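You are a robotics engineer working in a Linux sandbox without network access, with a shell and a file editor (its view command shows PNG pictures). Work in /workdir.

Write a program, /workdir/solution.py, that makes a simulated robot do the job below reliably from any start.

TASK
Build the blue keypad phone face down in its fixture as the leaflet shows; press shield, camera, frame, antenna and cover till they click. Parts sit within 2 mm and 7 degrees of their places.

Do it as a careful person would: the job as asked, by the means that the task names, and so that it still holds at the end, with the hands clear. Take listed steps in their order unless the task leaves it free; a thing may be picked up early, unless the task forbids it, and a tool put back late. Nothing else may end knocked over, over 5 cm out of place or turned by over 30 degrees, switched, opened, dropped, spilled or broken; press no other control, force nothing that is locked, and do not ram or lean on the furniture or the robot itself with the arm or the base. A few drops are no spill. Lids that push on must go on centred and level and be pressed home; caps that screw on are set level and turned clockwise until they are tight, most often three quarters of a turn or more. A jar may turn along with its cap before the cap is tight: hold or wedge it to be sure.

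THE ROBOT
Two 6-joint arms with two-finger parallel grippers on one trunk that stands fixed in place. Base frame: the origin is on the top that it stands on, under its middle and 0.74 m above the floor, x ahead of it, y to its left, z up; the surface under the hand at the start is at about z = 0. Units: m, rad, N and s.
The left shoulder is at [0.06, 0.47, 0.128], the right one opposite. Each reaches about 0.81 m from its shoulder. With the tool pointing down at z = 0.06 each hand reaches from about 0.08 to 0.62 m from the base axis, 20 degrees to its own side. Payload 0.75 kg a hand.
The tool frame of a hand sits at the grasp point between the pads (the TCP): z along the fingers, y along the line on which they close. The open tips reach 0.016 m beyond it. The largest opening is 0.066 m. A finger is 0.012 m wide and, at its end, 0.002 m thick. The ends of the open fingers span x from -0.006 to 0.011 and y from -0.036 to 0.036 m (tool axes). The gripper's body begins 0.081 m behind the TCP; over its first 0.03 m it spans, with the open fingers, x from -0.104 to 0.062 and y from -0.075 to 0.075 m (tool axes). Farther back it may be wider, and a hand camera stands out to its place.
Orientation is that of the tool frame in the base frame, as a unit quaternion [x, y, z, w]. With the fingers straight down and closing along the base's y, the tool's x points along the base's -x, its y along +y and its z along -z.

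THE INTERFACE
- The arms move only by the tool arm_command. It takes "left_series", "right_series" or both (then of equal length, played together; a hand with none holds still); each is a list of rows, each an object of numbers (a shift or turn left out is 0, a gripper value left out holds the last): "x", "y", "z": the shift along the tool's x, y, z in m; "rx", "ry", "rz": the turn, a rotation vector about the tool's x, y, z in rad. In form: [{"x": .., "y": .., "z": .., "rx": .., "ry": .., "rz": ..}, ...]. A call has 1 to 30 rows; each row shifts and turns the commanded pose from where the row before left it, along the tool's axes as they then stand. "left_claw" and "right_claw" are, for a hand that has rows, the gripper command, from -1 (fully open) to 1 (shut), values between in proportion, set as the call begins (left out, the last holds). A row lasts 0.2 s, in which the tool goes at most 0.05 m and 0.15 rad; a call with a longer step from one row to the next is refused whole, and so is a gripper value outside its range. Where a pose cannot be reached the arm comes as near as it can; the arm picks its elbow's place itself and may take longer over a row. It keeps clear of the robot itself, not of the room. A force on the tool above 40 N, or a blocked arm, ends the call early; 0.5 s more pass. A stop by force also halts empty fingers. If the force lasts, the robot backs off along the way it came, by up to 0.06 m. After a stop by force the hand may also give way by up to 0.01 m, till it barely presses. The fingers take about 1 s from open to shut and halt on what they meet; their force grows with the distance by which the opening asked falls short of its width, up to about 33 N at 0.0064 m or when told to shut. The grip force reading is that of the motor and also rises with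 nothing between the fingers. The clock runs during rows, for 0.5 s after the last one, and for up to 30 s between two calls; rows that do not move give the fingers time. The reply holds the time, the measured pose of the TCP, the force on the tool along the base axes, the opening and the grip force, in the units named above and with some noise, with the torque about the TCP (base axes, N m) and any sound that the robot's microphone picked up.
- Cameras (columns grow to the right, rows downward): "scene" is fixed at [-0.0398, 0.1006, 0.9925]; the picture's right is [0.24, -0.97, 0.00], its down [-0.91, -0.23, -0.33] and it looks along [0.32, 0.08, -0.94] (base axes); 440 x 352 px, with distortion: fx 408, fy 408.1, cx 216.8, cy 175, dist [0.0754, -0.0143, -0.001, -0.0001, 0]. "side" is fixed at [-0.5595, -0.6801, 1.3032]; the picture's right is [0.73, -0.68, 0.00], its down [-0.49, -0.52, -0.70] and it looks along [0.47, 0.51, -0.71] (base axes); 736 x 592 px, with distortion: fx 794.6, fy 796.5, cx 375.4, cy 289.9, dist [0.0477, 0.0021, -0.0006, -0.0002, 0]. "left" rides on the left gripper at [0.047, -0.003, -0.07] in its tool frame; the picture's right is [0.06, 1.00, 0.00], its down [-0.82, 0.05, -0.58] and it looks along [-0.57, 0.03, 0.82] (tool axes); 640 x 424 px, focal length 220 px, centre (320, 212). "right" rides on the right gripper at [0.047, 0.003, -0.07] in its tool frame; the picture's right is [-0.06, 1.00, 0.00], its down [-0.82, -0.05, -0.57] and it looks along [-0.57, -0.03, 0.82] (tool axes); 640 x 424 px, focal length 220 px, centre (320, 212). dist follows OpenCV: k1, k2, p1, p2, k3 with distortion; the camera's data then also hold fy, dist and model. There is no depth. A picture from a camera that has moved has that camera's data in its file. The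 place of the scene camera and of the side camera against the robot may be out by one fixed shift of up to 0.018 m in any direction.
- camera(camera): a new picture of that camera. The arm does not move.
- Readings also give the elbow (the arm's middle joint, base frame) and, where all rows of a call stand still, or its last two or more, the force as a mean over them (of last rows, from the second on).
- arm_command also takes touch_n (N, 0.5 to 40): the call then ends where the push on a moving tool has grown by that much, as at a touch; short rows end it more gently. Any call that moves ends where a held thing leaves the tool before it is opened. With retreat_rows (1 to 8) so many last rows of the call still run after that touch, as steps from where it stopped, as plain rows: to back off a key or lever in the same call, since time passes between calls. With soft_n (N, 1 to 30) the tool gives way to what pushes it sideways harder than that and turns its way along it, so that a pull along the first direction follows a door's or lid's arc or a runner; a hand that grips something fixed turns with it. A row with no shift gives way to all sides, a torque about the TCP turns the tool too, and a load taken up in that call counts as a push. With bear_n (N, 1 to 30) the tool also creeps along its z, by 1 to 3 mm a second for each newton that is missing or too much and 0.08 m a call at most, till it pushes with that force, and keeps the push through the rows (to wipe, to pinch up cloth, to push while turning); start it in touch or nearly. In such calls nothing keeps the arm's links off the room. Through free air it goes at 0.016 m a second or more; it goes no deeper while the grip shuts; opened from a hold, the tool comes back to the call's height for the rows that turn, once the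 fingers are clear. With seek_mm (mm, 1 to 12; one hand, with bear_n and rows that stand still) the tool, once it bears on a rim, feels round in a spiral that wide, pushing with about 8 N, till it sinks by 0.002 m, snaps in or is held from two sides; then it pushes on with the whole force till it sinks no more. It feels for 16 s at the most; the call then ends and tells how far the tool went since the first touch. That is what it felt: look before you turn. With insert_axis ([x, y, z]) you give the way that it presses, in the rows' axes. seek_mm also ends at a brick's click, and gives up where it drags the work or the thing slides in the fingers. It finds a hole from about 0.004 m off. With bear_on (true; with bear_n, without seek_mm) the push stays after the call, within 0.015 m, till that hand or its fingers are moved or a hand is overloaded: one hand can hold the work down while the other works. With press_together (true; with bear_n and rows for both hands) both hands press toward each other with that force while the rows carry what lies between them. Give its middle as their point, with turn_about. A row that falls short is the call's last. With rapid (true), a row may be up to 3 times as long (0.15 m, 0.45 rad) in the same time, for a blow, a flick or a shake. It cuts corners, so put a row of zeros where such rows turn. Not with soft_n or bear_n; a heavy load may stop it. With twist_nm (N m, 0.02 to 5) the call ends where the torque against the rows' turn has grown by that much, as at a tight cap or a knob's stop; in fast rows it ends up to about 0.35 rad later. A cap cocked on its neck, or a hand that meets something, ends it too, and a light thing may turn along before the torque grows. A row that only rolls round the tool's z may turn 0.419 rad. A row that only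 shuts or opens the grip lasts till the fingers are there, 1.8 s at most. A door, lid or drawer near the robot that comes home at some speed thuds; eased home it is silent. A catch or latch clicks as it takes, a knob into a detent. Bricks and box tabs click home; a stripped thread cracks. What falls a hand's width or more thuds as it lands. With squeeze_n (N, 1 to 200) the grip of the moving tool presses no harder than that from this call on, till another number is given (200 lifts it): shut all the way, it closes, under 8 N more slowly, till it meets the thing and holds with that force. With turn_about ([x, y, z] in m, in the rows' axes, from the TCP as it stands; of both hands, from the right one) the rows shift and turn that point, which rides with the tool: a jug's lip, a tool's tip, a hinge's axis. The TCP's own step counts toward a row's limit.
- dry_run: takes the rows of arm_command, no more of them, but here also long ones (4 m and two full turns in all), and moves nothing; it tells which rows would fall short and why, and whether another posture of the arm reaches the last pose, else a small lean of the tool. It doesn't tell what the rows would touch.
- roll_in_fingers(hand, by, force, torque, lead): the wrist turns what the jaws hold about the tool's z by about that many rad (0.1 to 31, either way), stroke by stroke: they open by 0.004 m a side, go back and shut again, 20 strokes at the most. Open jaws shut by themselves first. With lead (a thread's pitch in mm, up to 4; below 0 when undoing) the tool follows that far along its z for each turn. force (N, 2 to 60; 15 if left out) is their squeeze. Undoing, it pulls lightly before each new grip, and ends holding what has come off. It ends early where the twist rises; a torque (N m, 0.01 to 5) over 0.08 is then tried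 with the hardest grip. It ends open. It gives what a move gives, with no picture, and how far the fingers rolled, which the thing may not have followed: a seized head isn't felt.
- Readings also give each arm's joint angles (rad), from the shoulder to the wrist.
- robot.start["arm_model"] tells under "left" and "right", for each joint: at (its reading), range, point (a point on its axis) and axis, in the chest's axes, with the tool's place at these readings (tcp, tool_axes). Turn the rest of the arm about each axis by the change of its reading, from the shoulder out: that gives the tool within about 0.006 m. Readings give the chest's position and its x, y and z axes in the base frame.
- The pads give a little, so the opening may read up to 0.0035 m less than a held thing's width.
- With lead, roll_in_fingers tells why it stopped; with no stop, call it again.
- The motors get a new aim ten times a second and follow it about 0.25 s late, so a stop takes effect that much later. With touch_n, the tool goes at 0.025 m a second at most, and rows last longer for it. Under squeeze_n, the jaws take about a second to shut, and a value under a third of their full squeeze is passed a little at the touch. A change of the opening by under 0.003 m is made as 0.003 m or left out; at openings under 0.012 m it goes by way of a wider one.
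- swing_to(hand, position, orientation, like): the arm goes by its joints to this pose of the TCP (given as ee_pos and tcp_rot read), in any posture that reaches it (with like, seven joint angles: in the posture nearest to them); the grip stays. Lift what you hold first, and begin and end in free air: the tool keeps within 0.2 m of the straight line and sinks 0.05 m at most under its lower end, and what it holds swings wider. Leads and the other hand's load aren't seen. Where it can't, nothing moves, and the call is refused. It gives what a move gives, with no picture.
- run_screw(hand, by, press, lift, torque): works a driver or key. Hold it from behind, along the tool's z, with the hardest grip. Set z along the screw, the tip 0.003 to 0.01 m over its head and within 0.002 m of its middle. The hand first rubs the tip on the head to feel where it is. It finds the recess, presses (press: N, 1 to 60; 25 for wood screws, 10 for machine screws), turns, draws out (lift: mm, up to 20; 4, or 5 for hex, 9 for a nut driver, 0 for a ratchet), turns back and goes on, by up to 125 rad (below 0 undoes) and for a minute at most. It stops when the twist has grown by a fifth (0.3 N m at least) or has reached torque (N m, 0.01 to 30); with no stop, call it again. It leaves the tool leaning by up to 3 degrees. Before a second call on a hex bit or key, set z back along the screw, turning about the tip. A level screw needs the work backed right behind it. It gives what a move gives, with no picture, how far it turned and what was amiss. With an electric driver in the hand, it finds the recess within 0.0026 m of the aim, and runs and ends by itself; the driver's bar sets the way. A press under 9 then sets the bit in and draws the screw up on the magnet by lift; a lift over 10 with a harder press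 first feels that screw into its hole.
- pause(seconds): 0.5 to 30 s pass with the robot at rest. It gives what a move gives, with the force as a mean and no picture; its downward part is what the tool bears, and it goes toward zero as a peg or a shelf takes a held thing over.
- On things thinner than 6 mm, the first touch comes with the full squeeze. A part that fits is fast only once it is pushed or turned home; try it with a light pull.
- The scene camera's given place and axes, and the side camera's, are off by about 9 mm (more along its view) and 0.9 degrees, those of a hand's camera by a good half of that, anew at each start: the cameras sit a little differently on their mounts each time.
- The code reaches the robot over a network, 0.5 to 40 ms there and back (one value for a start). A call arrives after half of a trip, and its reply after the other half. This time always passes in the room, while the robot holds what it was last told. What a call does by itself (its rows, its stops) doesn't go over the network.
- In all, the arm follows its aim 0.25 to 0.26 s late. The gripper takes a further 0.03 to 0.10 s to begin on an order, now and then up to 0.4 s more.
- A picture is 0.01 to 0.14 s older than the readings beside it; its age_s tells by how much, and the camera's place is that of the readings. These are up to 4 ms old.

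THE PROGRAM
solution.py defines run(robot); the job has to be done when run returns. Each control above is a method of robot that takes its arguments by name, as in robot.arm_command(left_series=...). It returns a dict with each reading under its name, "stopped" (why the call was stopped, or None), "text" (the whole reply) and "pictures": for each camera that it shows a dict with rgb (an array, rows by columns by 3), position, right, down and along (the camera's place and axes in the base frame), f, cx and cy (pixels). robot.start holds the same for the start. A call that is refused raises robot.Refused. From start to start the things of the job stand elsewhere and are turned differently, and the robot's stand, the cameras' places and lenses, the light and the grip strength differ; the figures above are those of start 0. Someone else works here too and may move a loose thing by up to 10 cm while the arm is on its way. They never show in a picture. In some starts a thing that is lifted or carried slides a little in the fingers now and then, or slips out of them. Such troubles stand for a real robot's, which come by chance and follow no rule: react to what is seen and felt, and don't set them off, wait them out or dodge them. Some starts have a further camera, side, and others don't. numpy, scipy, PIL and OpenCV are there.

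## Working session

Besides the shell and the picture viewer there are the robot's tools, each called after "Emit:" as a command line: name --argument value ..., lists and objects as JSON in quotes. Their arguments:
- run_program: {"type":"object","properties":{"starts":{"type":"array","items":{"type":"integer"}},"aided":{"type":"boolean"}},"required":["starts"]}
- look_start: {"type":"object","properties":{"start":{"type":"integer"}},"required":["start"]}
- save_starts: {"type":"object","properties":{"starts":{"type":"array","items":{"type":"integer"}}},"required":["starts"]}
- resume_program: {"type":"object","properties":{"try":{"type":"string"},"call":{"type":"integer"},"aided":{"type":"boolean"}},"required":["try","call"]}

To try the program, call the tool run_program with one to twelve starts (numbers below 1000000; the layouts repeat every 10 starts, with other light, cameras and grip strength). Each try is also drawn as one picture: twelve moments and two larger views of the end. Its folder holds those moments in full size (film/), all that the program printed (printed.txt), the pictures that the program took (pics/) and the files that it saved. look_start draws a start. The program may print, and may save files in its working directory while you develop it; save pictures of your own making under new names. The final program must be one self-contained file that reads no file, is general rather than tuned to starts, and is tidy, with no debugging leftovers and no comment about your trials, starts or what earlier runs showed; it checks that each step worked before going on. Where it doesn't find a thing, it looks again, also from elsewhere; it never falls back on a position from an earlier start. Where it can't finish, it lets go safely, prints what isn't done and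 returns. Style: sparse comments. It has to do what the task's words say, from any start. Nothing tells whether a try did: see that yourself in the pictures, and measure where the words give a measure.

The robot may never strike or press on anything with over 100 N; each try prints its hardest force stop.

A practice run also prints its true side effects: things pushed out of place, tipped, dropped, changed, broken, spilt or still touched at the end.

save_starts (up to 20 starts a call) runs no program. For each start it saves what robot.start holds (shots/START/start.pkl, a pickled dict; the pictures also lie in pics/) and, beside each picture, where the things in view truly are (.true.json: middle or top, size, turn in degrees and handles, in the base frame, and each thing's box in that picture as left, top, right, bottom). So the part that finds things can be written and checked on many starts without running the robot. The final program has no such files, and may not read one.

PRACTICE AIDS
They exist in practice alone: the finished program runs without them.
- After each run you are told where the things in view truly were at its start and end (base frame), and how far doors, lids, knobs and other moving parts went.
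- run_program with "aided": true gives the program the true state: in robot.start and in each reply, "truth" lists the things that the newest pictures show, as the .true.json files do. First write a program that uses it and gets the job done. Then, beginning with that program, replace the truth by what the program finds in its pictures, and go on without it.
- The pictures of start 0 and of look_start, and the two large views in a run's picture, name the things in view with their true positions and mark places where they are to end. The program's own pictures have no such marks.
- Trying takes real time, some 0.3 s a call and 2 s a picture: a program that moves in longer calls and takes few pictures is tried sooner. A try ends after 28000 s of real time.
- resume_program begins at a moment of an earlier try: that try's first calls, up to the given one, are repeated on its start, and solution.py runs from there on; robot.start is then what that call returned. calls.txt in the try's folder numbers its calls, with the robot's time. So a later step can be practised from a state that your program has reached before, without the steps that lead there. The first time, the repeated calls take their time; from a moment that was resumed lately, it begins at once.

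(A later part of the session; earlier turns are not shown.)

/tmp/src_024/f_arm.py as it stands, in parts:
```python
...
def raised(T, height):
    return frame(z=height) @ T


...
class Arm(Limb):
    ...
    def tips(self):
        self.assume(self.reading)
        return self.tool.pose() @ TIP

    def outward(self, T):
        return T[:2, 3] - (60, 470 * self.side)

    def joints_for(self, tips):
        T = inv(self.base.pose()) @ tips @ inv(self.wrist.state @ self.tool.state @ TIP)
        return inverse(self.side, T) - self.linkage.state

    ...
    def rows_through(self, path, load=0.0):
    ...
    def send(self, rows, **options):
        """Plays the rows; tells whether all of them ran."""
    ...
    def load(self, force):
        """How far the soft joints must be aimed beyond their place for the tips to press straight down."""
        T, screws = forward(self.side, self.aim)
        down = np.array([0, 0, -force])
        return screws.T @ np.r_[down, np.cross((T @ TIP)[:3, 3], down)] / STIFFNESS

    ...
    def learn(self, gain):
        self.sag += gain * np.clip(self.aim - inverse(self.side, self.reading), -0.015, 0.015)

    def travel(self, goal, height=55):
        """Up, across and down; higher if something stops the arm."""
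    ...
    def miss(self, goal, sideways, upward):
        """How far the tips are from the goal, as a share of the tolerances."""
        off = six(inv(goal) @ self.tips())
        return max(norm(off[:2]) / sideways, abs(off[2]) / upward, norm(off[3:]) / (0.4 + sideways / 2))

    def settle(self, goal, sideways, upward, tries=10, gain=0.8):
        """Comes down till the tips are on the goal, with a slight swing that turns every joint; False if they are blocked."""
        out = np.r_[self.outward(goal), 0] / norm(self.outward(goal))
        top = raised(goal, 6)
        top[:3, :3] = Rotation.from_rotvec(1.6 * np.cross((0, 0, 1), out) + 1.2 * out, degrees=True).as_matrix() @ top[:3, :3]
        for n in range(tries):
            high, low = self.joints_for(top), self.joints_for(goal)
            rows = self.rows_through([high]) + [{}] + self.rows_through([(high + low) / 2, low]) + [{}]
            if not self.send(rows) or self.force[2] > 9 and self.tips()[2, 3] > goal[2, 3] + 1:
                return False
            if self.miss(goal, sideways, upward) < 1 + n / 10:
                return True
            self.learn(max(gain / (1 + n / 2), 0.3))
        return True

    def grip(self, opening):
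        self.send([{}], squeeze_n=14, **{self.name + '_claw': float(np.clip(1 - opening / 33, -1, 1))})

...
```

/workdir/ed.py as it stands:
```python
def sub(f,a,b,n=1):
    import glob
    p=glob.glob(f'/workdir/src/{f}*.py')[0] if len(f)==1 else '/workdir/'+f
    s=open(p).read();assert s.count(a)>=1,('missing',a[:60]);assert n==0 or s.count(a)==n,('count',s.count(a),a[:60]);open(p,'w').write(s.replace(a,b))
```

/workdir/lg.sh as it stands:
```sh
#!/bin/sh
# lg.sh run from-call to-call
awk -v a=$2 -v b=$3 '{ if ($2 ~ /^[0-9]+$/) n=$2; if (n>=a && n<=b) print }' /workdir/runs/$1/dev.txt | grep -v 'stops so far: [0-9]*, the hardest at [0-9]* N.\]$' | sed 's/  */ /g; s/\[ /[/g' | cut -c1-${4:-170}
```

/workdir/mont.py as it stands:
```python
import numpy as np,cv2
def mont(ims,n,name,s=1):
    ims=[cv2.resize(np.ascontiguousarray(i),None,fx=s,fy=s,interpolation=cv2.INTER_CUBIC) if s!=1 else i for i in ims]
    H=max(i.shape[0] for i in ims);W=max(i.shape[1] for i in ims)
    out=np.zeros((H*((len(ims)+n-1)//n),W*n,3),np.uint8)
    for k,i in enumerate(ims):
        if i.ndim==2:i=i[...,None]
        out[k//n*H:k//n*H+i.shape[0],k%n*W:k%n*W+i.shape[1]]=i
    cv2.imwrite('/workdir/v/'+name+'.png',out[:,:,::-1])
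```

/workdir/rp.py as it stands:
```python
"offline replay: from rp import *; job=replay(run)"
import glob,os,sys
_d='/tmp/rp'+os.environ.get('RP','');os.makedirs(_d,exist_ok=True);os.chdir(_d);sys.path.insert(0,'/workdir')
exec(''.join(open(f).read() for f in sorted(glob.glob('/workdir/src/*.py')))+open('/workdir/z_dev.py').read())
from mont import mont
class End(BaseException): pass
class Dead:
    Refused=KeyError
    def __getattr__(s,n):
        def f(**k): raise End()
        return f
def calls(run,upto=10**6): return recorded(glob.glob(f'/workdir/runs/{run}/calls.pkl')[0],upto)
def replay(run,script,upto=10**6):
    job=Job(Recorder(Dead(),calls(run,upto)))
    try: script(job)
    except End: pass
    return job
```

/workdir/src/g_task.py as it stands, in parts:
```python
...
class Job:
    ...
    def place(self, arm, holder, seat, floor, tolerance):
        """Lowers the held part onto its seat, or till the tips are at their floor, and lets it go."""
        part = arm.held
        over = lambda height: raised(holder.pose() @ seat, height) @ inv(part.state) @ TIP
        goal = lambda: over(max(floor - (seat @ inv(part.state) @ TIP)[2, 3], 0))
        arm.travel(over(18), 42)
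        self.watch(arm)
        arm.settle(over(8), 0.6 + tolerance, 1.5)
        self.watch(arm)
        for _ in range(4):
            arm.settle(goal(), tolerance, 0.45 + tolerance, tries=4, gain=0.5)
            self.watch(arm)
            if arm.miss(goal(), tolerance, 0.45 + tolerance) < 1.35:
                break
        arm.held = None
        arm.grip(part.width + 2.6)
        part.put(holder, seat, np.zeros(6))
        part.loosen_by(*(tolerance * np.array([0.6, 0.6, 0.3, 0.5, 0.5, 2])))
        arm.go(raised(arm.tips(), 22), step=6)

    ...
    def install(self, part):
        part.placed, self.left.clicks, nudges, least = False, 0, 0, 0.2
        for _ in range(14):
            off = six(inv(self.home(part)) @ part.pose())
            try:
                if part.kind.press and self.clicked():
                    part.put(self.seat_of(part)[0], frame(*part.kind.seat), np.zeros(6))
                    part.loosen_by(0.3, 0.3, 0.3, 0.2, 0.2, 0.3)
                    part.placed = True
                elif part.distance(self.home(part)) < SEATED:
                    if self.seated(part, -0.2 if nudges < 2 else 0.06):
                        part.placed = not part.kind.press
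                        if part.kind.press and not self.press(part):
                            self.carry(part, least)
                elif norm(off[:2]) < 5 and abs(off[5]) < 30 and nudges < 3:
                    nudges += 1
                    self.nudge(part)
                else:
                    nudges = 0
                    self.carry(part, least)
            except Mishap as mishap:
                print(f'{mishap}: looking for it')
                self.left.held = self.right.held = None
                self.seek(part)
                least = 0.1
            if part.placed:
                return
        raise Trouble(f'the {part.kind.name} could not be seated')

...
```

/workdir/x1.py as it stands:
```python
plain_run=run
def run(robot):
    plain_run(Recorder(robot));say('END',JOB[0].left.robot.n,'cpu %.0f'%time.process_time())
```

```bash
cd /workdir; python -W ignore sm.py 024_start6 | cut -c1-420; python -W ignore sm.py 024_start1 'SEEK|##|!!|NUDG|SLID' | cut -c1-520
```

```text
== 024_start6 The phone is built.
END 603 cpu 96
front  38 | PICK 2+2 m64,63,55 g[-34.8 -3.0] | PLAC 2+2 m53,52,57 r[-0.1 -0.2 0.1] F-1 | SEAT  m74,74 [0 0.2 0.2 -0.1 0 -0.1] T[2.7 -0.7 -0.1]
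displa 73 | PICK 1+2 m52,56,57 g[0.6 -1.6] | PLAC 2+1 m70,69,62 r[-0.1 0.3 0.2] F-1 | SEAT  m87,86 [-0.3 0.3 -0.1 -0.3 0 -0.1] T[1.9 -0.1 0.5]
key sh 97 | PICK 1+1 m82,80,77 g[1.2 -2.3] | PLAC 2+1 m81,82,85 r[0.2 0.6 2.6] F-1 | SEAT  m89,90 [0.3 0.4 0.1 -0.3 0.1 -0.2] T[2.1 -0.6 0]
microp 119 | PICK 1+3 m82,76,74 g[-1.4 -2.0] | PLAC 2+2 m69,64,60 r[0.3 -0.2 1.9] F-1 | SEAT  m64,61 [0 -0.1 0 0 0 0] T[2.7 -0.7 0.5]
earpie 145 | PICK 1+3 m76,77,82 g[2.9 -1.9] | PLAC 1+2 m77,72,62 r[-0.1 -0.2 2.6] F-2 | SEAT  m71,71 [-0.2 0.2 0 0 0 -0.3] T[1.5 -1.1 0.6]
displa 170 | SEAT  m87,87 [0.2 -0.4 -0.1 -0.2 0 -0.2] T[2.3 -0.5 0.6]
key sh 174 | SEAT  m93,93 [0.2 0.6 0.1 -0.3 0.1 -0.2] T[2.8 -0.6 0.1]
microp 178 | SEAT  m67,68 [-0.1 -0.1 0 0 0 0] T[2.6 -0.7 0.5]
earpie 182 | SEAT  m68,70 [0 0.1 0 0 0 -0.1] T[1.7 -0.9 0.6]
main b 186 | PICK 2+2 m80,79,72 g[-9.1 1.6] | PLAC 2+1 m66,70,62 r[0.2 -0.2 2.0] F-2 | SEAT  m76,76 [0 -0.1 0.3 0.1 0.2 0] T[2.3 -0.9 -0.1]
shield 212 | PICK 2+2 m72,71,80 g[0.6 -1.4] | PLAC 1+2 m73,73,71 r[0.1 0 0.4] F-2 | SEAT  m88,89 [0 -0.5 0.1 0 0.1 0.2] T[1.9 -0.9 0.6] | PRES 1 m82 25N
camera 247 | PICKr 2+1 m49,52,50 g[-0.4 -3.1] | PLACr 2+1 m35,38,38 | PICK 2+2 m49,40,60 g[0.9 -4.2] | PLAC 2+1 m67,55,55 r[0.2 0 -0.2] F-1 | SEAT  m62,63 [-0.3 -0.1 0 0 0 0.1] T[1.3 -0.3 0.6] | PRES 1 m53 7N
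inner  300 | PICK 2+2 m65,67,68 g[-0.2 -2.2] | PLAC 2+2 m64,60,58 r[0 -0.1 0] F0 | SEAT  m82,82 [0.1 -0.1 -0.4 0.1 0.1 0.3] T[2.4 -0.8 -0.7] | PRES 1 m61 25N
torch 335 | PICKr 2+2 m80,80,75 g[-0.1 -2.2] | PLACr 2+1 m75,76,75 | PICK 2+1 m84,83,64 g[1.1 -1.9] | PLAC 2+2 m66,74,76 r[0.5 0.1 0.9] F-1 | SEAT  m78,84 [0.1 -0.1 0 0 0 0.3] T[1.4 -1.3 -0.1]
motor 382 | PICK 1+3 m36,49,49 g[2.2 -3.7] | PLAC 1+3 m65,77,68 SLID[0.2 -0.1 -2.7 -0.4 0.6] r[0.1 -0.1 1.2] F-2 | SEAT  m77,91 [-0.1 -0.2 0 0 0 0] T[1.7 -0.5 0]
ringer 408 | PICK 1+1 m62,58,78 g[0.1 -2.9] | PLAC 2+2 m65,67,80 r[0.1 0.4 0.7] F-1 | SEAT  m88,88 [-0.3 0.1 0 0 0 0] T[1.8 -0.6 -0.2]
batter 432 | PICKr 2+2 m81,80,82 g[0.6 -2.0] | PLACr 2+1 m80,82,85 | PICK 2+3 m87,86,78 g[0 -2.1] | PLAC 2+1 m75,68,88 r[0.2 -0.1 0.3] F-1 | SEAT  m88,88 [0.3 -0.3 -0.1 0 0.1 -0.1] T[2.0 -1.1 0]
antenn 480 | PICKr 2+3 m77,71,66 g[0.3 -2.6] | PLACr 1+2 m63,55,59 | PICK 2+1 m74,67,68 g[-0.1 -2.7] | PLAC 2+2 m69,66,63 r[0.3 -0.2 0.1] F-1 | SEAT  m77,77 [0 -0.1 0.1 0 0 0.1] T[3.3 -0.9 -0.1] | PRES 1 m69 7N
torch 535 | SEAT  m83,84 [-0.2 0.2 0 0 0 0.2] T[2.1 -0.8 -0.1]
motor 540 | SEAT  m68,86,69 [-1.0 0.4 1.4 8.8 18.5 0.4] T[2.0 -2.7 -1.5] ##not seated 4.1 | NUDG 1 m74 | SEAT  m75,74 [0.4 0 0.1 0 0.1 0] T[2.4 -2.2 -0.2]
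ringer 557 | SEAT  m87,88 [0.1 0.1 0.1 0 0 0] T[1.8 -1.4 -0.2]
batter 561 | SEAT  m90,85 [0.5 -0.2 -0.2 0.1 0.1 -0.2] T[2.8 -2.0 0]
back c 565 | PICK 2+2 m70,71,66 g[1.0 -3.1] | PLAC 1+2 m82,82,75 r[0.5 0 -0.2] F-0 | SEAT  m68,73 [0 0.2 -0.1 -0.2 0.1 0.1] T[2.2 -1.5 -0.2] | PRES 1 m81 25N
== 024_start1 The phone is built.
END 665 cpu 107
displa 61 | PICK 1+3 m51,55,50 g[1.7 -1.9] | PLAC 1+2 m67,68,59 SLID[1.1 0 -1.1 0 0.3] r[-0.2 -0.3 0.6] F-1 | SEAT  m87,86 [-0.2 -0.2 0 -0.3 0 0] T[-1.4 -4.1 -0.1]
motor 453 | PICKr 1+2 m55,44,54 g[0.2 -0.8] | PLACr 1+1 m52,52,53 SLID[-0.1 0.1 -1.9 2.8 0.4] | PICK 1+2 m59,57,46 g[-1.1 -0.7] | PLAC 2+3 m72,63,60 SLID[0.2 -0.1 -1.8 -0.1 -4.1] r[0 -0.2 1.8] F-1 | SEAT  m72,74 [0.3 -0.2 0.1 0 0 0] T[-1.3 -3.5 -0.6]
batter 522 | PICKr 2+2 m79,83,82 g[0.3 -3.0] | PLACr 2+1 m82,83,83 | PICK 2+2 m77,75,73 g[0.5 -3.0] | PLAC  m67 ##the battery slipped out of the fingers | SEEK@558 0.73(311 ##confirm True 0.90 [311.3 188.4 21.8] -89 lean 3 true [310. 186. 20.] -89.0 3 | NUDG 1 m93 | SEAT  m85,86 [-0.3 0.1 -0.2 0 0.1 -0.1] T[-1.2 -2.3 -0.2]
```

```bash
cd /workdir; python -W ignore sm.py 024_start2 'SEEK|##|!!|NUDG|SLID' | cut -c1-520; python -W ignore sm.py 024_start7 'SEEK|##|!!|NUDG|SLID' | cut -c1-520; cat runs/024_start*/printed.txt
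```

```text
== 024_start2 The phone is built.
END 708 cpu 104
microp 140 | PICKr 2+1 m56,53,52 g[0.2 -2.6] | PLACr 1+1 m28,32,26 | PICK 2+3 m82,79,76 g[-2.2 -2.2] | PLAC 2+4+1+2+2 m60,64,62,68,66,64 SLID[-1.9 -0.1 -0.8 0 -10.1] r[0.3 0.3 4.5] F2 | SEAT  m65,68 [-0.3 -0.2 -0.1 0 0 -0.1] T[6.4 -5.2 -0.5]
motor 480 | PICKr 2+2 m62,60,53 g[0.6 -0.1] | PLACr 1+3 m51,56,56 SLID[0 0.1 0 10 0.5] | PICK 3+3 m76,78,54 g[0.7 -2.4] | PLAC 2+2 m66,64,54 r[0 0.2 0.3] F-0 | SEAT  m77,74 [0.1 0 0 0 0 0] T[4.6 -5.2 -0.3]
batter 556 | PICKr 1+2 m75,77,80 g[-0.8 -2.2] | PLACr 2+1 m76,73,73 | PICK 1+4 m81,82,76 g[-0.5 -2.3] | PLAC 2+2+4+4 m69,67,80,68,81 SLID[0.3 0 -2.1 0.4 -0.2] r[-0.2 -0.5 -0.4] F2 | SEAT  m90,88 [-0.1 -0.3 -0.2 0.1 0.1 0] T[4.5 -5.0 -0.1]
== 024_start7 The phone is built.
END 725 cpu 106
motor 471 | PICKr 1+5 m59,61,61 g[0.6 -2.2] | PLACr 1+4+4 m61,57,42,45 SLID[-0.5 0 0.2 13.5 -0.1] | PICK 1+2 m78,78,75 g[-0.1 -2.7] | PLAC 3+3 m61,66,61 r[0.3 -0.1 0.3] F-0 | SEAT  m75,85 [0 -0.2 0 0 0 0] T[10.6 4.7 0.2]
motor 661 | SEAT  m78,85,75 [-0.9 0.3 1.2 8.8 13.7 0] T[9.9 4.7 -0.8] ##not seated 3.4 | NUDG 1 m44 | SEAT  m73,76 [0.4 0 0.1 0 0 0] T[10.3 4.0 0.3]
the battery slipped out of the fingers: looking for it
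The phone is built.
The phone is built.
The phone is built.
The phone is built.
```

```bash
cd /workdir; cat t38.py; python - <<'E'
import sys; sys.argv=['x']
from rp import *
last=None
for i,c in enumerate(calls('024_start6')):
    r=c if i==0 else c[2]
    for t in r.get('truth') or []:
        if t['name']=='torch lamp':
            s=(t['centre'],t['yaw'],t['tilt'],t['foot_top_z'])
            if s!=last: print(i,s)
            last=s
E
```

```text
from rp import *
for run,names in(('017_start7',['back cover']),('020_start2',['parts board','white battery']),('020_start6',['parts board','ringer speaker','white battery'])):
    last={};seen=set()
    for i,c in enumerate(calls(run)):
        r=c if i==0 else c[2]
        for t in r.get('truth') or []:
            seen.add(t['name'])
            if t['name'] in names:
                v=(*np.round(np.array(t['centre'])*1000),t['yaw']);k=(t['name'],t['centre'][1]>.2)
                if k not in last or norm(np.subtract(v,last[k][0]))>2.5: print(run,i,'prev seen',last.get(k,(0,0))[1],t['name'],np.array(v));last[k]=v,i
                else: last[k]=last[k][0],i
    print(sorted(seen))
0 ([0.253, -0.109, 0.016], -111.0, 0, [0.013, 0.019])
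345 ([0.253, -0.108, 0.016], -111.0, 0, [0.013, 0.019])
346 ([0.253, -0.108, 0.035], -111.0, 0, [0.032, 0.038])
348 ([0.167, 0.025, 0.03], -109.0, 1, [0.026, 0.033])
350 ([0.172, 0.03, 0.026], -108.0, 1, [0.023, 0.029])
351 ([0.169, 0.027, 0.026], -108.0, 1, [0.023, 0.029])
353 ([0.169, 0.028, 0.018], -109.0, 1, [0.015, 0.021])
355 ([0.169, 0.028, 0.016], -109.0, 0, [0.013, 0.019])
365 ([0.17, 0.029, 0.016], -108.0, 0, [0.013, 0.019])
366 ([0.172, 0.029, 0.036], -109.0, 0, [0.033, 0.039])
368 ([0.325, 0.115, 0.042], -90.0, 0, [0.039, 0.045])
370 ([0.325, 0.111, 0.034], -90.0, 0, [0.031, 0.037])
371 ([0.326, 0.112, 0.032], -90.0, 0, [0.029, 0.035])
373 ([0.326, 0.112, 0.025], -90.0, 0, [0.022, 0.028])
376 ([0.325, 0.112, 0.023], -90.0, 0, [0.02, 0.026])
472 ([0.326, 0.112, 0.023], -90.0, 0, [0.02, 0.026])
474 ([0.325, 0.112, 0.023], -90.0, 0, [0.02, 0.026])
519 ([0.327, 0.113, 0.023], -90.0, 0, [0.02, 0.026])
534 ([0.326, 0.113, 0.023], -90.0, 0, [0.02, 0.026])
551 ([0.326, 0.112, 0.023], -90.0, 0, [0.02, 0.026])
581 ([0.326, 0.112, 0.024], -113.0, 90, [0.02, 0.028])
582 ([0.326, 0.112, 0.024], 88.0, 90, [0.02, 0.028])
584 ([0.326, 0.112, 0.024], 93.0, 90, [0.02, 0.028])
594 ([0.326, 0.112, 0.024], 165.0, 90, [0.02, 0.028])
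595 ([0.326, 0.112, 0.024], -93.0, 90, [0.02, 0.028])
596 ([0.326, 0.113, 0.024], -48.0, 90, [0.02, 0.028])
597 ([0.326, 0.113, 0.024], -50.0, 90, [0.02, 0.028])
598 ([0.326, 0.113, 0.024], -57.0, 90, [0.02, 0.028])
599 ([0.326, 0.113, 0.024], 88.0, 90, [0.02, 0.028])
```

```bash
cd /workdir; ./lg.sh 024_start6 574 586 200; python - <<'E'
import sys; sys.argv=['x']
from rp import *
for i,c in enumerate(calls('024_start6',586)):
    if i<572: continue
    r=c[2]
    print(i,c[0][:3],len(c[1].get('left_series',[])),np.round(np.array(r.get('left_ee_pos',[0]))*1000,1),[(t['name'][:5],t['centre'],t['yaw'],t['tilt'],t['foot_top_z']) for t in r.get('truth') or [] if t['name'] in('torch lamp','back cover')])
E
```

```text
 grip 574 0 ->55.5 12.2
 go 575 t=778 True [463. 357.99 28.96] [-0.21 -0.25 -0.53 -0.04 0.07 -0.13]
 look 576 l fixt 0.53/96 stands 0.95/96 front 0.96/26 inner 0.65/89 batter 0.66/28 back c 0.66/316
 tips->part [0.96 -0.05 -3.09 -0.27 -0.08 -0.03] seat->part [-184.9 156.2 4.39 -0.05 -0.12 -11.37] open 55.5 F [-0.9 -0.9 -2.6] true [3.53 -2.42 -0.35] -101.0 0
PLACE 576 t=778 ['left', 'back cover']
 go 577 t=781 True [307.56 172.41 42.44] [-0.93 1. -2.62 0.19 1.01 -0.28]
 look 578 l fixt 0.73/165 stands 0.97/191 back c 0.82/315
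 tips->part [1.07 -0.04 -3.13 -0.2 -0.11 -0.05] seat->part [-0.88 0.9 15.3 0.3 0.91 -0.3 ] open 55.5 F [-3.1 3. 0.2] true [2.53 -0.34 -0.66] -90.0 1
 settle 579 True 1 [0.4 0.01 -1.4 0.1 0.2 0.17] F [3.4 -4.6 -1.3] sag [-5.73 -0.29 -9.81 12.87 -3.05 -12.28]
 look 580 l fixt 0.74/177 stands 0.98/198 back c 0.82/312
 tips->part [1.1 -0.03 -3.14 -0.11 -0.08 -0.05] seat->part [0.38 -0.15 6.66 0.21 0.24 0.22] open 55.5 F [3.4 -4.6 -1.3] true [2.59 -1.08 -0.01] -90.0 0
 settle 582 True 2 [0.56 -0.01 -0.17 0.25 -0.07 0.11] F [2.4 -3.7 -0.5] sag [-6.52 -1.36 -8.02 13.95 -3.89 -14.48]
 look 583 l fixt 0.71/197 stands 0.97/198 back c 0.75/318
 tips->part [1.06 -0.02 -3.13 -0.05 0.14 -0.06] seat->part [0.47 0.03 -0.24 0.31 0.15 0.09] open 55.5 F [2.4 -3.7 -0.5] true [2.41 -0.98 -0.12] -90.0 0
 release [0.47 0.03 -0.24 0.31 0.15 0.09] F [2.4 -3.7 -0.5]
 grip 584 58.800000000000004 ->58.5 0.1
 go 585 t=790 True [307.76 172.48 46.25] [0.18 0.9 -1.07 -0.1 0.27 0.07]
SEATED 585 t=790 ['back cover']
 go 586 t=792 True [333.08 169.43 102.39] [1.63 0.34 -0.32 0.1 -0.09 0.05]
572 arm 5 [466.5 348.5  23.1] [('torch', [0.326, 0.112, 0.023], -90.0, 0, [0.02, 0.026]), ('back ', [0.467, 0.355, 0.011], -101.0, 0, [0.006, 0.016])]
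573 arm 5 [466.2 349.   24.3] [('torch', [0.326, 0.112, 0.023], -90.0, 0, [0.02, 0.026]), ('back ', [0.467, 0.355, 0.011], -101.0, 0, [0.006, 0.016])]
574 arm 1 [465.8 349.   24.5] [('torch', [0.326, 0.112, 0.023], -90.0, 0, [0.02, 0.026]), ('back ', [0.466, 0.355, 0.011], -101.0, 0, [0.006, 0.016])]
575 arm 4 [465.7 349.5  44. ] [('torch', [0.326, 0.112, 0.023], -90.0, 0, [0.02, 0.026]), ('back ', [0.466, 0.355, 0.03], -101.0, 0, [0.025, 0.035])]
576 cam 0 [0] [('torch', [0.326, 0.112, 0.023], -90.0, 0, [0.02, 0.026]), ('back ', [0.466, 0.355, 0.03], -101.0, 0, [0.025, 0.035])]
577 arm 10 [308.6 160.7  54.8] [('torch', [0.326, 0.112, 0.023], -90.0, 0, [0.02, 0.026]), ('back ', [0.311, 0.172, 0.042], -90.0, 1, [0.036, 0.048])]
578 cam 0 [0] [('torch', [0.326, 0.112, 0.023], -90.0, 0, [0.02, 0.026]), ('back ', [0.311, 0.172, 0.042], -90.0, 1, [0.036, 0.048])]
579 arm 5 [307.6 159.7  46.1] [('torch', [0.326, 0.112, 0.023], -90.0, 0, [0.02, 0.026]), ('back ', [0.31, 0.17, 0.033], -90.0, 0, [0.028, 0.039])]
580 cam 0 [0] [('torch', [0.326, 0.112, 0.023], -90.0, 0, [0.02, 0.026]), ('back ', [0.31, 0.17, 0.033], -90.0, 0, [0.028, 0.039])]
581 arm 5 [308.  159.4  39.5] [('torch', [0.326, 0.112, 0.024], -113.0, 90, [0.02, 0.028]), ('back ', [0.31, 0.17, 0.027], -90.0, 1, [0.021, 0.032])]
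582 arm 5 [307.6 159.6  39.3] [('torch', [0.326, 0.112, 0.024], 88.0, 90, [0.02, 0.028]), ('back ', [0.31, 0.17, 0.027], -90.0, 0, [0.021, 0.032])]
583 cam 0 [0] [('torch', [0.326, 0.112, 0.024], 88.0, 90, [0.02, 0.028]), ('back ', [0.31, 0.17, 0.027], -90.0, 0, [0.021, 0.032])]
584 arm 1 [307.8 160.1  39.3] [('torch', [0.326, 0.112, 0.024], 93.0, 90, [0.02, 0.028]), ('back ', [0.31, 0.17, 0.026], -90.0, 0, [0.021, 0.031])]
585 arm 5 [309.  160.   60.2] [('torch', [0.326, 0.112, 0.024], 93.0, 90, [0.02, 0.028]), ('back ', [0.31, 0.17, 0.026], -90.0, 0, [0.021, 0.031])]
586 arm 7 [340.  160.7 112.2] [('torch', [0.326, 0.112, 0.024], 93.0, 90, [0.02, 0.028]), ('back ', [0.31, 0.17, 0.026], -90.0, 0, [0.021, 0.031])]
```

```bash
cd /workdir; python - <<'E'
import sys; sys.path.insert(0,'/workdir')
from ed import sub
p='/workdir/src/f_arm.py';s=open(p).read()
i=s.index('    def settle(self');j=s.index('    def grip(self')
s=s[:i]+'''    def settle(self, goal, sideways, upward, height=6, tries=10, gain=0.8):
        """Comes down from a height till the tips are on the goal, with a swing that turns every joint; False if blocked."""
        out = np.r_[self.outward(goal), 0] / norm(self.outward(goal))
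        swing = np.radians(0.27 * np.cross((0, 0, 1), out) + 0.2 * out)

        def joints(rise, share):
            T = raised(goal, rise)
            T[:3, :3] = cv2.Rodrigues(swing * share)[0] @ T[:3, :3]
            return self.joints_for(T)

        for n in range(tries):
            rows = self.rows_through([joints(height, share) for share in range(0, height + 1, 6)]) + [{}]
            rows += self.rows_through([joints(rise, rise) for rise in range(height - 3, -1, -3)]) + [{}]
            if not self.send(rows) or self.force[2] > 9 and self.tips()[2, 3] > goal[2, 3] + 1:
                return False
            self.learn(max(gain / (1 + n / 2), 0.3))
            if self.miss(goal, sideways, upward) < 1 + n / 10:
                break
        return True

'''+s[j:]
open(p,'w').write(s)
sub('g',"""        arm.settle(over(8), 0.6 + tolerance, 1.5)
""","""        arm.settle(over(10), 0.6 + tolerance, 1.5, 12)
""")
sub('g',"0.45 + tolerance, tries=4, gain=0.5)","0.45 + tolerance, 12, tries=4, gain=0.5)")
sub('g',"arm.travel(over(18), 42)","arm.travel(over(20), 42)")
sub('g',"-0.2 if nudges < 2 else 0.06","-0.05 if nudges < 2 else 0.06")
E
./mk.sh x1.py; rm -rf /tmp/src_025; cp -r src /tmp/src_025
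cat > fin.py <<'E'
"end state check from the last truth of each part, and events"
import sys,glob,pickle,numpy as np,re
GOAL={'front shell':(310,170,13),'display module':(310,140.5,12),'key sheet':(310,196.5,11),'earpiece':(310,111.5,12),'microphone':(310,230.3,12),'green main board':(310,170.5,16),'shield can':(310,154.5,17),'camera module':(310,121.5,21),'inner frame':(310,170,18),'torch lamp':(325.7,112.3,23),'vibration motor':(324,141.3,22.5),'ringer speaker':(297.3,141.3,23),'white battery':(310,187.3,23),'antenna block':(310,226.8,23),'back cover':(310,170,25)}
for d in sorted(glob.glob(f'/workdir/runs/{sys.argv[1]}*')):
    T={}
    with open(d+'/calls.pkl','rb') as f:
        pickle.load(f)
        while True:
            try: c=pickle.load(f)
            except EOFError: break
            for t in c[2].get('truth') or []: T[t['name']]=t
    bad=[(n,T[n]['centre'],T[n]['yaw'],T[n]['tilt']) for n,g in GOAL.items() if n in T and (np.abs(np.array(T[n]['centre'])*1000-g).max()>1.3 or T[n]['tilt']>2 or abs(T[n]['yaw']+90)>4 and not n.startswith(('vib','ring')))]
    print(d.split('/')[-1],'OK' if not bad else bad,'|',' / '.join(open(d+'/printed.txt').read().strip().splitlines()))
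E
python fin.py 024
```

```text
1495 solution.py
024_start1 OK | the battery slipped out of the fingers: looking for it / The phone is built.
024_start2 OK | The phone is built.
024_start6 [('torch lamp', [0.326, 0.113, 0.024], 88.0, 90)] | The phone is built.
024_start7 OK | The phone is built.
```

Emit:
run_program --starts '[6,8,9,10,11,13]' --aided true

```text
start 6: the program ran to its end; ended at 1078 s after 723 calls; force stops 1, the hardest at 41 N; side effects: none; picture: runs/025_start6/film.png
truly, at the start (base frame, m): front shell middle [0.219, 0.4, 0.018], turned -98.0 degrees; green main board middle [0.302, 0.385, 0.015], turned -102.0 degrees; display module middle [0.169, 0.027, 0.015], turned -108.0 degrees; key sheet middle [0.136, -0.058, 0.016], turned -114.0 degrees; earpiece middle [0.238, 0.016, 0.015], turned -111.0 degrees; microphone middle [0.221, -0.025, 0.015], turned -111.0 degrees; ringer speaker middle [0.292, -0.01, 0.016], turned -111.0 degrees; vibration motor middle [0.271, -0.062, 0.016], turned -111.0 degrees; torch lamp middle [0.253, -0.109, 0.016], turned -111.0 degrees; white battery middle [0.325, -0.117, 0.016], turned -108.0 degrees; shield can middle [0.203, -0.072, 0.015], turned -107.0 degrees; camera module middle [0.186, -0.117, 0.018], turned -111.0 degrees; inner frame middle [0.384, 0.37, 0.011], turned -99.0 degrees; antenna block middle [0.357, -0.036, 0.016], turned -114.0 degrees; back cover middle [0.467, 0.355, 0.011], turned -101.0 degrees; parts board middle [0.245, -0.058, 0.007], turned -111.0 degrees
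truly, at the end (base frame, m): front shell middle [0.31, 0.17, 0.013], turned -90.0 degrees; green main board middle [0.31, 0.17, 0.016], turned -90.0 degrees; display module middle [0.31, 0.14, 0.012], turned -90.0 degrees; key sheet middle [0.31, 0.196, 0.011], turned -90.0 degrees; earpiece middle [0.309, 0.112, 0.012], turned -91.0 degrees; microphone middle [0.31, 0.23, 0.012], turned -90.0 degrees; ringer speaker middle [0.297, 0.142, 0.023], turned -91.0 degrees; vibration motor middle [0.323, 0.142, 0.023], turned -89.0 degrees; torch lamp middle [0.326, 0.113, 0.023], turned -90.0 degrees; white battery middle [0.309, 0.187, 0.023], turned -90.0 degrees; shield can middle [0.31, 0.154, 0.017], turned -89.0 degrees; camera module middle [0.31, 0.121, 0.021], turned -90.0 degrees; inner frame middle [0.31, 0.17, 0.018], turned -90.0 degrees; antenna block middle [0.309, 0.227, 0.023], turned -90.0 degrees; back cover middle [0.31, 0.17, 0.025], turned -90.0 degrees; brown mailer left wall top middle [0.308, -0.387, 0.002], turned to 0.0 degrees (shut 90.0, open 0.0)
truly, parts that move: brown mailer left wall top turns from 90 (shut) to 0 (open) degrees: 0 at the start, 0 to 0 on the way, 0 at the end; brown mailer left front ear turns from 90 (shut) to 0 (open) degrees: -0 at the start, -0 to -0 on the way, -0 at the end
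the camera is not where it was: looking for it
the camera is not in its seat: looking for it
the camera is not in its seat: looking for it
The phone is built.

start 8: the program ran to its end; ended at 1045 s after 703 calls; force stops 0; side effects: none; picture: runs/025_start8/film.png
truly, at the start (base frame, m): front shell middle [0.225, 0.344, 0.018], turned -81.0 degrees; green main board middle [0.308, 0.354, 0.015], turned -85.0 degrees; display module middle [0.207, -0.031, 0.015], turned -98.0 degrees; key sheet middle [0.189, -0.121, 0.016], turned -104.0 degrees; earpiece middle [0.277, -0.031, 0.015], turned -101.0 degrees; microphone middle [0.268, -0.074, 0.015], turned -101.0 degrees; ringer speaker middle [0.335, -0.046, 0.016], turned -101.0 degrees; vibration motor middle [0.324, -0.101, 0.016], turned -101.0 degrees; torch lamp middle [0.314, -0.15, 0.016], turned -101.0 degrees; white battery middle [0.386, -0.147, 0.016], turned -98.0 degrees; shield can middle [0.258, -0.123, 0.015], turned -97.0 degrees; camera module middle [0.249, -0.17, 0.018], turned -101.0 degrees; inner frame middle [0.391, 0.364, 0.011], turned -82.0 degrees; antenna block middle [0.404, -0.06, 0.016], turned -104.0 degrees; back cover middle [0.475, 0.375, 0.011], turned -84.0 degrees; parts board middle [0.297, -0.102, 0.007], turned -101.0 degrees
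truly, at the end (base frame, m): front shell middle [0.31, 0.17, 0.013], turned -90.0 degrees; green main board middle [0.31, 0.17, 0.016], turned -90.0 degrees; display module middle [0.31, 0.14, 0.012], turned -90.0 degrees; key sheet middle [0.31, 0.196, 0.011], turned -90.0 degrees; earpiece middle [0.31, 0.111, 0.012], turned -91.0 degrees; microphone middle [0.31, 0.23, 0.012], turned -90.0 degrees; ringer speaker middle [0.297, 0.141, 0.023], turned -89.0 degrees; vibration motor middle [0.323, 0.142, 0.022], turned -90.0 degrees; torch lamp middle [0.326, 0.112, 0.023], turned -90.0 degrees; white battery middle [0.309, 0.187, 0.023], turned -90.0 degrees; shield can middle [0.31, 0.154, 0.017], turned -90.0 degrees; camera module middle [0.31, 0.121, 0.021], turned -90.0 degrees; inner frame middle [0.31, 0.17, 0.018], turned -90.0 degrees; antenna block middle [0.31, 0.227, 0.023], turned -90.0 degrees; back cover middle [0.31, 0.17, 0.025], turned -90.0 degrees; brown mailer left wall top middle [0.308, -0.387, 0.002], turned to 0.0 degrees (shut 90.0, open 0.0)
truly, parts that move: brown mailer left wall top turns from 90 (shut) to 0 (open) degrees: 0 at the start, 0 to 0 on the way, 0 at the end
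The phone is built.

start 9: the program ran to its end; ended at 898 s after 614 calls; force stops 0; side effects: none; picture: runs/025_start9/film.png
truly, at the start (base frame, m): front shell middle [0.229, 0.43, 0.018], turned -96.0 degrees; green main board middle [0.312, 0.418, 0.015], turned -100.0 degrees; display module middle [0.224, -0.045, 0.015], turned -69.0 degrees; key sheet middle [0.253, -0.132, 0.016], turned -75.0 degrees; earpiece middle [0.284, -0.01, 0.015], turned -72.0 degrees; microphone middle [0.298, -0.052, 0.015], turned -72.0 degrees; ringer speaker middle [0.343, 0.005, 0.016], turned -72.0 degrees; vibration motor middle [0.36, -0.049, 0.016], turned -72.0 degrees; torch lamp middle [0.376, -0.096, 0.016], turned -72.0 degrees; white battery middle [0.437, -0.057, 0.016], turned -69.0 degrees; shield can middle [0.314, -0.1, 0.015], turned -68.0 degrees; camera module middle [0.329, -0.145, 0.018], turned -72.0 degrees; inner frame middle [0.396, 0.405, 0.011], turned -97.0 degrees; antenna block middle [0.409, 0.026, 0.016], turned -75.0 degrees; back cover middle [0.479, 0.393, 0.011], turned -99.0 degrees; parts board middle [0.337, -0.062, 0.007], turned -72.0 degrees
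truly, at the end (base frame, m): front shell middle [0.31, 0.17, 0.013], turned -90.0 degrees; green main board middle [0.31, 0.17, 0.016], turned -90.0 degrees; display module middle [0.31, 0.14, 0.012], turned -90.0 degrees; key sheet middle [0.31, 0.197, 0.011], turned -90.0 degrees; earpiece middle [0.309, 0.111, 0.012], turned -90.0 degrees; microphone middle [0.309, 0.23, 0.012], turned -90.0 degrees; ringer speaker middle [0.297, 0.142, 0.023], turned -90.0 degrees; vibration motor middle [0.324, 0.141, 0.022], turned -85.0 degrees; shield can middle [0.31, 0.154, 0.017], turned -90.0 degrees; camera module middle [0.309, 0.121, 0.021], turned -90.0 degrees; inner frame middle [0.31, 0.17, 0.018], turned -90.0 degrees; antenna block middle [0.31, 0.227, 0.023], turned -90.0 degrees; back cover middle [0.31, 0.17, 0.025], turned -90.0 degrees; brown mailer left wall top middle [0.308, -0.387, 0.002], turned to 0.0 degrees (shut 90.0, open 0.0); brown mailer left inner wall middle [0.308, -0.354, 0.002], turned to 0.0 degrees (shut 90.0, open 0.0); brown mailer left outer wall middle [0.308, -0.421, 0.002], turned to -0.0 degrees (shut 90.0, open 0.0)
truly, parts that move: brown mailer left wall top turns from 90 (shut) to 0 (open) degrees: 0 at the start, 0 to 0 on the way, 0 at the end; brown mailer left inner wall turns from 90 (shut) to 0 (open) degrees: 0 at the start, 0 to 0 on the way, 0 at the end; brown mailer left outer wall turns from 90 (shut) to 0 (open) degrees: -0 at the start, -0 to -0 on the way, -0 at the end
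The phone is built.

start 10: the program ran to its end; ended at 1711 s after 1204 calls; force stops 30, the hardest at 46 N; side effects: none; picture: runs/025_start10/film.png
truly, at the start (base frame, m): front shell middle [0.216, 0.339, 0.018], turned -75.0 degrees; green main board middle [0.298, 0.358, 0.015], turned -79.0 degrees; display module middle [0.109, 0.008, 0.015], turned -88.0 degrees; key sheet middle [0.108, -0.084, 0.016], turned -94.0 degrees; earpiece middle [0.178, 0.021, 0.015], turned -91.0 degrees; microphone middle [0.177, -0.023, 0.015], turned -91.0 degrees; ringer speaker middle [0.238, 0.016, 0.016], turned -91.0 degrees; vibration motor middle [0.237, -0.04, 0.016], turned -91.0 degrees; torch lamp middle [0.236, -0.09, 0.016], turned -91.0 degrees; white battery middle [0.306, -0.073, 0.016], turned -88.0 degrees; shield can middle [0.176, -0.073, 0.015], turned -87.0 degrees; camera module middle [0.175, -0.121, 0.018], turned -91.0 degrees; inner frame middle [0.38, 0.377, 0.011], turned -76.0 degrees; antenna block middle [0.308, 0.015, 0.016], turned -94.0 degrees; back cover middle [0.462, 0.396, 0.011], turned -78.0 degrees; parts board middle [0.211, -0.045, 0.007], turned -91.0 degrees
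truly, at the end (base frame, m): front shell middle [0.31, 0.17, 0.013], turned -90.0 degrees; green main board middle [0.31, 0.172, 0.015], turned -90.0 degrees; display module middle [0.311, 0.14, 0.012], turned -90.0 degrees; key sheet middle [0.31, 0.196, 0.011], turned -90.0 degrees; earpiece middle [0.311, 0.111, 0.011], turned -90.0 degrees; microphone middle [0.311, 0.23, 0.011], turned -90.0 degrees; ringer speaker middle [0.238, 0.016, 0.016], turned -91.0 degrees; vibration motor middle [0.237, -0.04, 0.016], turned -91.0 degrees; torch lamp middle [0.236, -0.09, 0.016], turned -91.0 degrees; white battery middle [0.306, -0.073, 0.016], turned -88.0 degrees; shield can middle [0.31, 0.156, 0.016], turned -90.0 degrees; camera module middle [0.31, 0.123, 0.02], turned -90.0 degrees; inner frame middle [0.311, 0.169, 0.021], turned -90.0 degrees; antenna block middle [0.308, 0.015, 0.016], turned -94.0 degrees; back cover middle [0.462, 0.396, 0.011], turned -78.0 degrees; brown mailer left wall top middle [0.308, -0.387, 0.002], turned to 0.0 degrees (shut 90.0, open 0.0)
truly, parts that move: brown mailer left wall top turns from 90 (shut) to 0 (open) degrees: 0 at the start, 0 to 0 on the way, 0 at the end
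the camera is no longer under the fingers: looking for it
Stopped: the inner frame could not be seated.
Not fitted: inner frame, torch, motor, ringer, battery, antenna, back cover.

start 11: the program ran to its end; ended at 939 s after 643 calls; force stops 0; side effects: none; picture: runs/025_start11/film.png
truly, at the start (base frame, m): front shell middle [0.211, 0.334, 0.018], turned -67.0 degrees; green main board middle [0.289, 0.365, 0.015], turned -71.0 degrees; display module middle [0.226, -0.075, 0.015], turned -57.0 degrees; key sheet middle [0.272, -0.154, 0.016], turned -63.0 degrees; earpiece middle [0.278, -0.029, 0.015], turned -60.0 degrees; microphone middle [0.3, -0.067, 0.015], turned -60.0 degrees; ringer speaker middle [0.332, -0.002, 0.016], turned -60.0 degrees; vibration motor middle [0.36, -0.051, 0.016], turned -60.0 degrees; torch lamp middle [0.385, -0.094, 0.016], turned -60.0 degrees; white battery middle [0.437, -0.043, 0.016], turned -57.0 degrees; shield can middle [0.325, -0.11, 0.015], turned -56.0 degrees; camera module middle [0.349, -0.152, 0.018], turned -60.0 degrees; inner frame middle [0.367, 0.395, 0.011], turned -68.0 degrees; antenna block middle [0.393, 0.033, 0.016], turned -63.0 degrees; back cover middle [0.446, 0.425, 0.011], turned -70.0 degrees; parts board middle [0.34, -0.069, 0.007], turned -60.0 degrees
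truly, at the end (base frame, m): front shell middle [0.31, 0.17, 0.013], turned -90.0 degrees; green main board middle [0.31, 0.17, 0.016], turned -90.0 degrees; display module middle [0.311, 0.14, 0.012], turned -90.0 degrees; key sheet middle [0.31, 0.196, 0.011], turned -90.0 degrees; earpiece middle [0.311, 0.111, 0.012], turned -90.0 degrees; microphone middle [0.311, 0.23, 0.012], turned -90.0 degrees; ringer speaker middle [0.298, 0.141, 0.023], turned -88.0 degrees; white battery middle [0.31, 0.187, 0.023], turned -90.0 degrees; shield can middle [0.31, 0.154, 0.017], turned -91.0 degrees; inner frame middle [0.31, 0.17, 0.018], turned -90.0 degrees; antenna block middle [0.31, 0.227, 0.023], turned -90.0 degrees; back cover middle [0.31, 0.17, 0.025], turned -90.0 degrees; brown mailer left front ear middle [0.222, -0.43, 0.002], turned to -0.0 degrees (shut 90.0, open 0.0); brown mailer left wall top middle [0.308, -0.387, 0.002], turned to 0.0 degrees (shut 90.0, open 0.0); brown mailer left outer wall middle [0.308, -0.421, 0.002], turned to -0.0 degrees (shut 90.0, open 0.0); brown mailer left inner wall middle [0.308, -0.354, 0.002], turned to 0.0 degrees (shut 90.0, open 0.0)
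truly, parts that move: brown mailer left wall top turns from 90 (shut) to 0 (open) degrees: 0 at the start, 0 to 0 on the way, 0 at the end; brown mailer left front ear turns from 90 (shut) to 0 (open) degrees: -0 at the start, -0 to -0 on the way, -0 at the end; brown mailer left outer wall turns from 90 (shut) to 0 (open) degrees: -0 at the start, -0 to -0 on the way, -0 at the end; brown mailer left inner wall turns from 90 (shut) to 0 (open) degrees: 0 at the start, 0 to 0 on the way, 0 at the end
the motor is no longer under the fingers: looking for it
The phone is built.

start 13: the program ran to its end; ended at 951 s after 638 calls; force stops 0; side effects: none; picture: runs/025_start13/film.png
truly, at the start (base frame, m): front shell middle [0.22, 0.403, 0.018], turned -103.0 degrees; green main board middle [0.301, 0.381, 0.015], turned -107.0 degrees; display module middle [0.231, 0.047, 0.015], turned -113.0 degrees; key sheet middle [0.19, -0.036, 0.016], turned -119.0 degrees; earpiece middle [0.298, 0.029, 0.015], turned -116.0 degrees; microphone middle [0.279, -0.01, 0.015], turned -116.0 degrees; ringer speaker middle [0.35, 0.0, 0.016], turned -116.0 degrees; vibration motor middle [0.326, -0.051, 0.016], turned -116.0 degrees; torch lamp middle [0.304, -0.096, 0.016], turned -116.0 degrees; white battery middle [0.375, -0.11, 0.016], turned -113.0 degrees; shield can middle [0.257, -0.055, 0.015], turned -112.0 degrees; camera module middle [0.236, -0.098, 0.018], turned -116.0 degrees; inner frame middle [0.382, 0.359, 0.011], turned -104.0 degrees; antenna block middle [0.413, -0.031, 0.016], turned -119.0 degrees; back cover middle [0.463, 0.337, 0.011], turned -106.0 degrees; parts board middle [0.3, -0.045, 0.007], turned -116.0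 degrees
truly, at the end (base frame, m): front shell middle [0.31, 0.17, 0.013], turned -90.0 degrees; green main board middle [0.31, 0.171, 0.016], turned -90.0 degrees; display module middle [0.31, 0.14, 0.012], turned -90.0 degrees; key sheet middle [0.31, 0.196, 0.011], turned -90.0 degrees; earpiece middle [0.31, 0.111, 0.012], turned -90.0 degrees; microphone middle [0.31, 0.23, 0.012], turned -90.0 degrees; ringer speaker middle [0.297, 0.141, 0.023], turned -77.0 degrees; vibration motor middle [0.324, 0.141, 0.023], turned -91.0 degrees; torch lamp middle [0.326, 0.112, 0.023], turned -89.0 degrees; white battery middle [0.31, 0.187, 0.023], turned -90.0 degrees; shield can middle [0.31, 0.155, 0.017], turned -90.0 degrees; camera module middle [0.31, 0.122, 0.021], turned -180.0 degrees; inner frame middle [0.31, 0.17, 0.018], turned -90.0 degrees; antenna block middle [0.31, 0.227, 0.023], turned -90.0 degrees; back cover middle [0.31, 0.17, 0.025], turned -90.0 degrees; brown mailer left front ear middle [0.222, -0.43, 0.002], turned to -0.0 degrees (shut 90.0, open 0.0)
truly, parts that move: brown mailer left wall top turns from 90 (shut) to 0 (open) degrees: 0 at the start, 0 to 0 on the way, 0 at the end; brown mailer left front ear turns from 90 (shut) to 0 (open) degrees: -0 at the start, -0 to -0 on the way, -0 at the end
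the camera is not where it was: looking for it
The phone is built.
```

```bash
cd /workdir; python fin.py 025 | cut -c1-400; python -W ignore sm.py 025 'SEEK|##|!!|NUDG' | cut -c1-1100
```

```text
025_start10 [('green main board', [0.31, 0.172, 0.015], -90.0, 0), ('shield can', [0.31, 0.156, 0.016], -90.0, 0), ('camera module', [0.31, 0.123, 0.02], -90.0, 0), ('inner frame', [0.311, 0.169, 0.021], -90.0, 1), ('torch lamp', [0.236, -0.09, 0.016], -91.0, 0), ('vibration motor', [0.237, -0.04, 0.016], -91.0, 0), ('ringer speaker', [0.238, 0.016, 0.016], -91.0, 0), ('white battery', [0.306, -0.
025_start11 [('torch lamp', [0.327, 0.112, 0.023], -90.0, 0)] | the motor is no longer under the fingers: looking for it / The phone is built.
025_start13 [('camera module', [0.31, 0.122, 0.021], -180.0, 0)] | the camera is not where it was: looking for it / The phone is built.
025_start6 OK | the camera is not where it was: looking for it / the camera is not in its seat: looking for it / the camera is not in its seat: looking for it / The phone is built.
025_start8 OK | The phone is built.
025_start9 OK | The phone is built.
== 025_start10 Not fitted: inner frame, torch, motor, ringer, battery, antenna, back cover.
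END 1204 cpu 125
camera 263 | PICKr 2+1 m49,49,41 g[1.1 -2.8] | PLACr 1+2 m20,22,17 | PICK 3 m38,37 g[-0.2 -16.4] ##the camera is no longer under the fingers | SEEK@291 0.67(110 ##confirm True 0.74 [112.3 7.3 13. ] -88 lean 0 true [110. 8. 13.] -88.0 0 | PICK 1+1 m44,36,35 g[0.5 -4.0] | PLAC 3+1 m58,39,45 r[-0.1 0.3 -0.3] F-1 | SEAT  m55,50,53 [-2.6 -0.2 0.2 0.4 10.2 1.3] T[-2.7 -0.8 -0.2] ##not seated 2.1 | NUDG 2 m24
inner  331 | PICK 2+1 m70,68,67 g[-0.2 -2.7] | PLAC 1+2 m62,65,59 r[0.1 0.5 0.9] F2 | SEAT  m77,76 [0.1 0.5 0.3 0.2 -0.5 0] T[-2.7 0.9 -0.4] | PRES 2+2+3 m65,54,68  !!366 stopped in row 3 (left hand): the force on the tool !!379 stopped in row 2 (left hand): the force on the tool !!393 stopped in row 4 (left hand): the force on the tool | PICK 1+2 m66,65,65 g[-0.1 -2.2] | PLAC 1+4 m61,60,59 r[0.2 0.4 0.8] F4 | SEAT  m76,76 [0.3 0.2 0.3 0.1 -0.4 0.6] T[-3.4 1.1 -0.4] | PRES 3+1+2 m67,58,63  !!444 stopped in row 4 (left hand): the force on the tool !!457 stopped in row 4 (left hand): the force on the tool | PICK 1+1 m64,63,59 g[0.6 -2.9] | PLAC 1+4 m59,63,59 r[0.4 0.3 0.8] F4 | SEAT  m76,78 [0.4 0.4 0.3 0.1 -0.5 0] T[-2.6 0.2 -0.4] | PRES 1+1+3 m64,53,66  !!493 stopped in row 3 (left hand): the force on the tool !!505 stopped in row 3 (left hand): the force on the tool !!519 stopped in row 4 (left hand): the force on the tool | PICK 2+1 m66,61,62 g[-0.3 -2.9] | PLAC 2+2 m63,62,57 r[-0.2 0.2 1.0] F1 | SEAT  m76,76 [0.1 0.4 0.3 0.1 -0.5 -0.1] T[-3.5 0.9 -0.4] | PRES 1+4+3 m66,55,64  !!57
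== 025_start11 The phone is built.
END 643 cpu 100
motor 427 | PICKr 2+2 m57,51,54 g[1.9 -3.2] | PLACr 2+1+1 m41,24,45,42 SLID[0.4 0.1 -3.2 0.4 0.5] | PICK 2 m53,16 g[-0.3 -10.9] ##the motor is no longer under the fingers | SEEK@457 0.53(230 ##confirm True 0.77 [230.3 -70.4 13.7] -56 lean 0 true [227. -74. 13.] -57.0 0 | PICK 1+1 m56,50,50 g[0.8 -2.7] | PLAC 1+1 m74,73,59 r[0 -0.1 0.1] F-1 | SEAT  m69,72 [-0.2 -0.1 0 0 0 0] T[-1.2 -4.2 -0.5]
== 025_start13 The phone is built.
END 638 cpu 104
camera 255 | PICKr 2+1 m59,72,53 g[0.4 -3.0] | PLACr 2+1+1 m32,27,38,31 SLID[0.6 -0.1 -5.0 17.9 0.5] | PICK  m41 g[4.2 -26.5] ##the camera is not where it was | SEEK@281 0.60(233 ##confirm True 0.79 [231.5 47.3 12.3] -24 lean 0 true [231. 47. 13.] -114.0 0 | PICK 1+3 m51,42,24 g[0.8 -2.8] | PLAC 2+2 m69,59,53 r[-0.1 -0.1 0.7] F-0 | SEAT  m62,62 [-0.1 -0.2 0 0 0 0.1] T[0.4 -0.3 1.0] | PRES 2 m51 7N
== 025_start6 The phone is built.
END 723 cpu 172
camera 244 | PICKr 2+1 m54,51,48 g[0.2 -3.1] | PLACr 2+1 m41,42,33 | PICK  m47 g[3.9 -26.5] ##the camera is not where it was | SEEK@268 0.55(169 ##confirm True 0.80 [169.4 26.5 12.7] -108 lean 0 true [170. 27. 13.] -109.0 0 | PICK 1+1 m50,39,64 g[0.8 -5.7] | PLAC 2+2 m61,71,46 SLID[1.9 0.1 -6.9 0.4 3.0] r[-0.3 -0.1 0.5] F-1 | SEAT  m38,30,38 [-1.7 0.2 -0.5 2.8 1.8 4.5] T[0.8 1.0 -0.8] ##the camera is not in its seat | SEEK@299 0.28(308 0.28(308 0.26(297 ##confirm False 0.41 [308.2 123. 16.3] -96 lean 3 true [309. 125. 15.] -91.0 17 ##confirm True 0.59 [308.3 125.5 16.4] -88 lean 13 true [309. 125. 15.] -91.0 17 | NUDG 1 m34 | SEAT  m31,37 [-0.1 0.4 0 0 0 -0.1] T[1.3 1.3 -1.3] ##the camera is not in its seat | SEEK@326 0.21(294 0.26(309 0.18(296 0.14(257 0.13(300 0.11(342 0.27(309 0.28(313 0.16(298 ##confirm False 0.37 [309.5 120.4 13.7] -90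 lean 5 true [310. 123. 15.] -92.0 16 ##confirm False 0.70 [295.7 -7.2 6.1] -105 lean 4 true [310. 123. 15.] -92.0 16 ##confirm False 0.23 [289.7 24.6 23.7] -115 lean 10 true [310. 123. 15.] -92.0 16 ##confirm False 0.28 [255.5 143.4 2.5] -90 lean 
== 025_start8 The phone is built.
END 703 cpu 101
== 025_start9 The phone is built.
END 614 cpu 96
```

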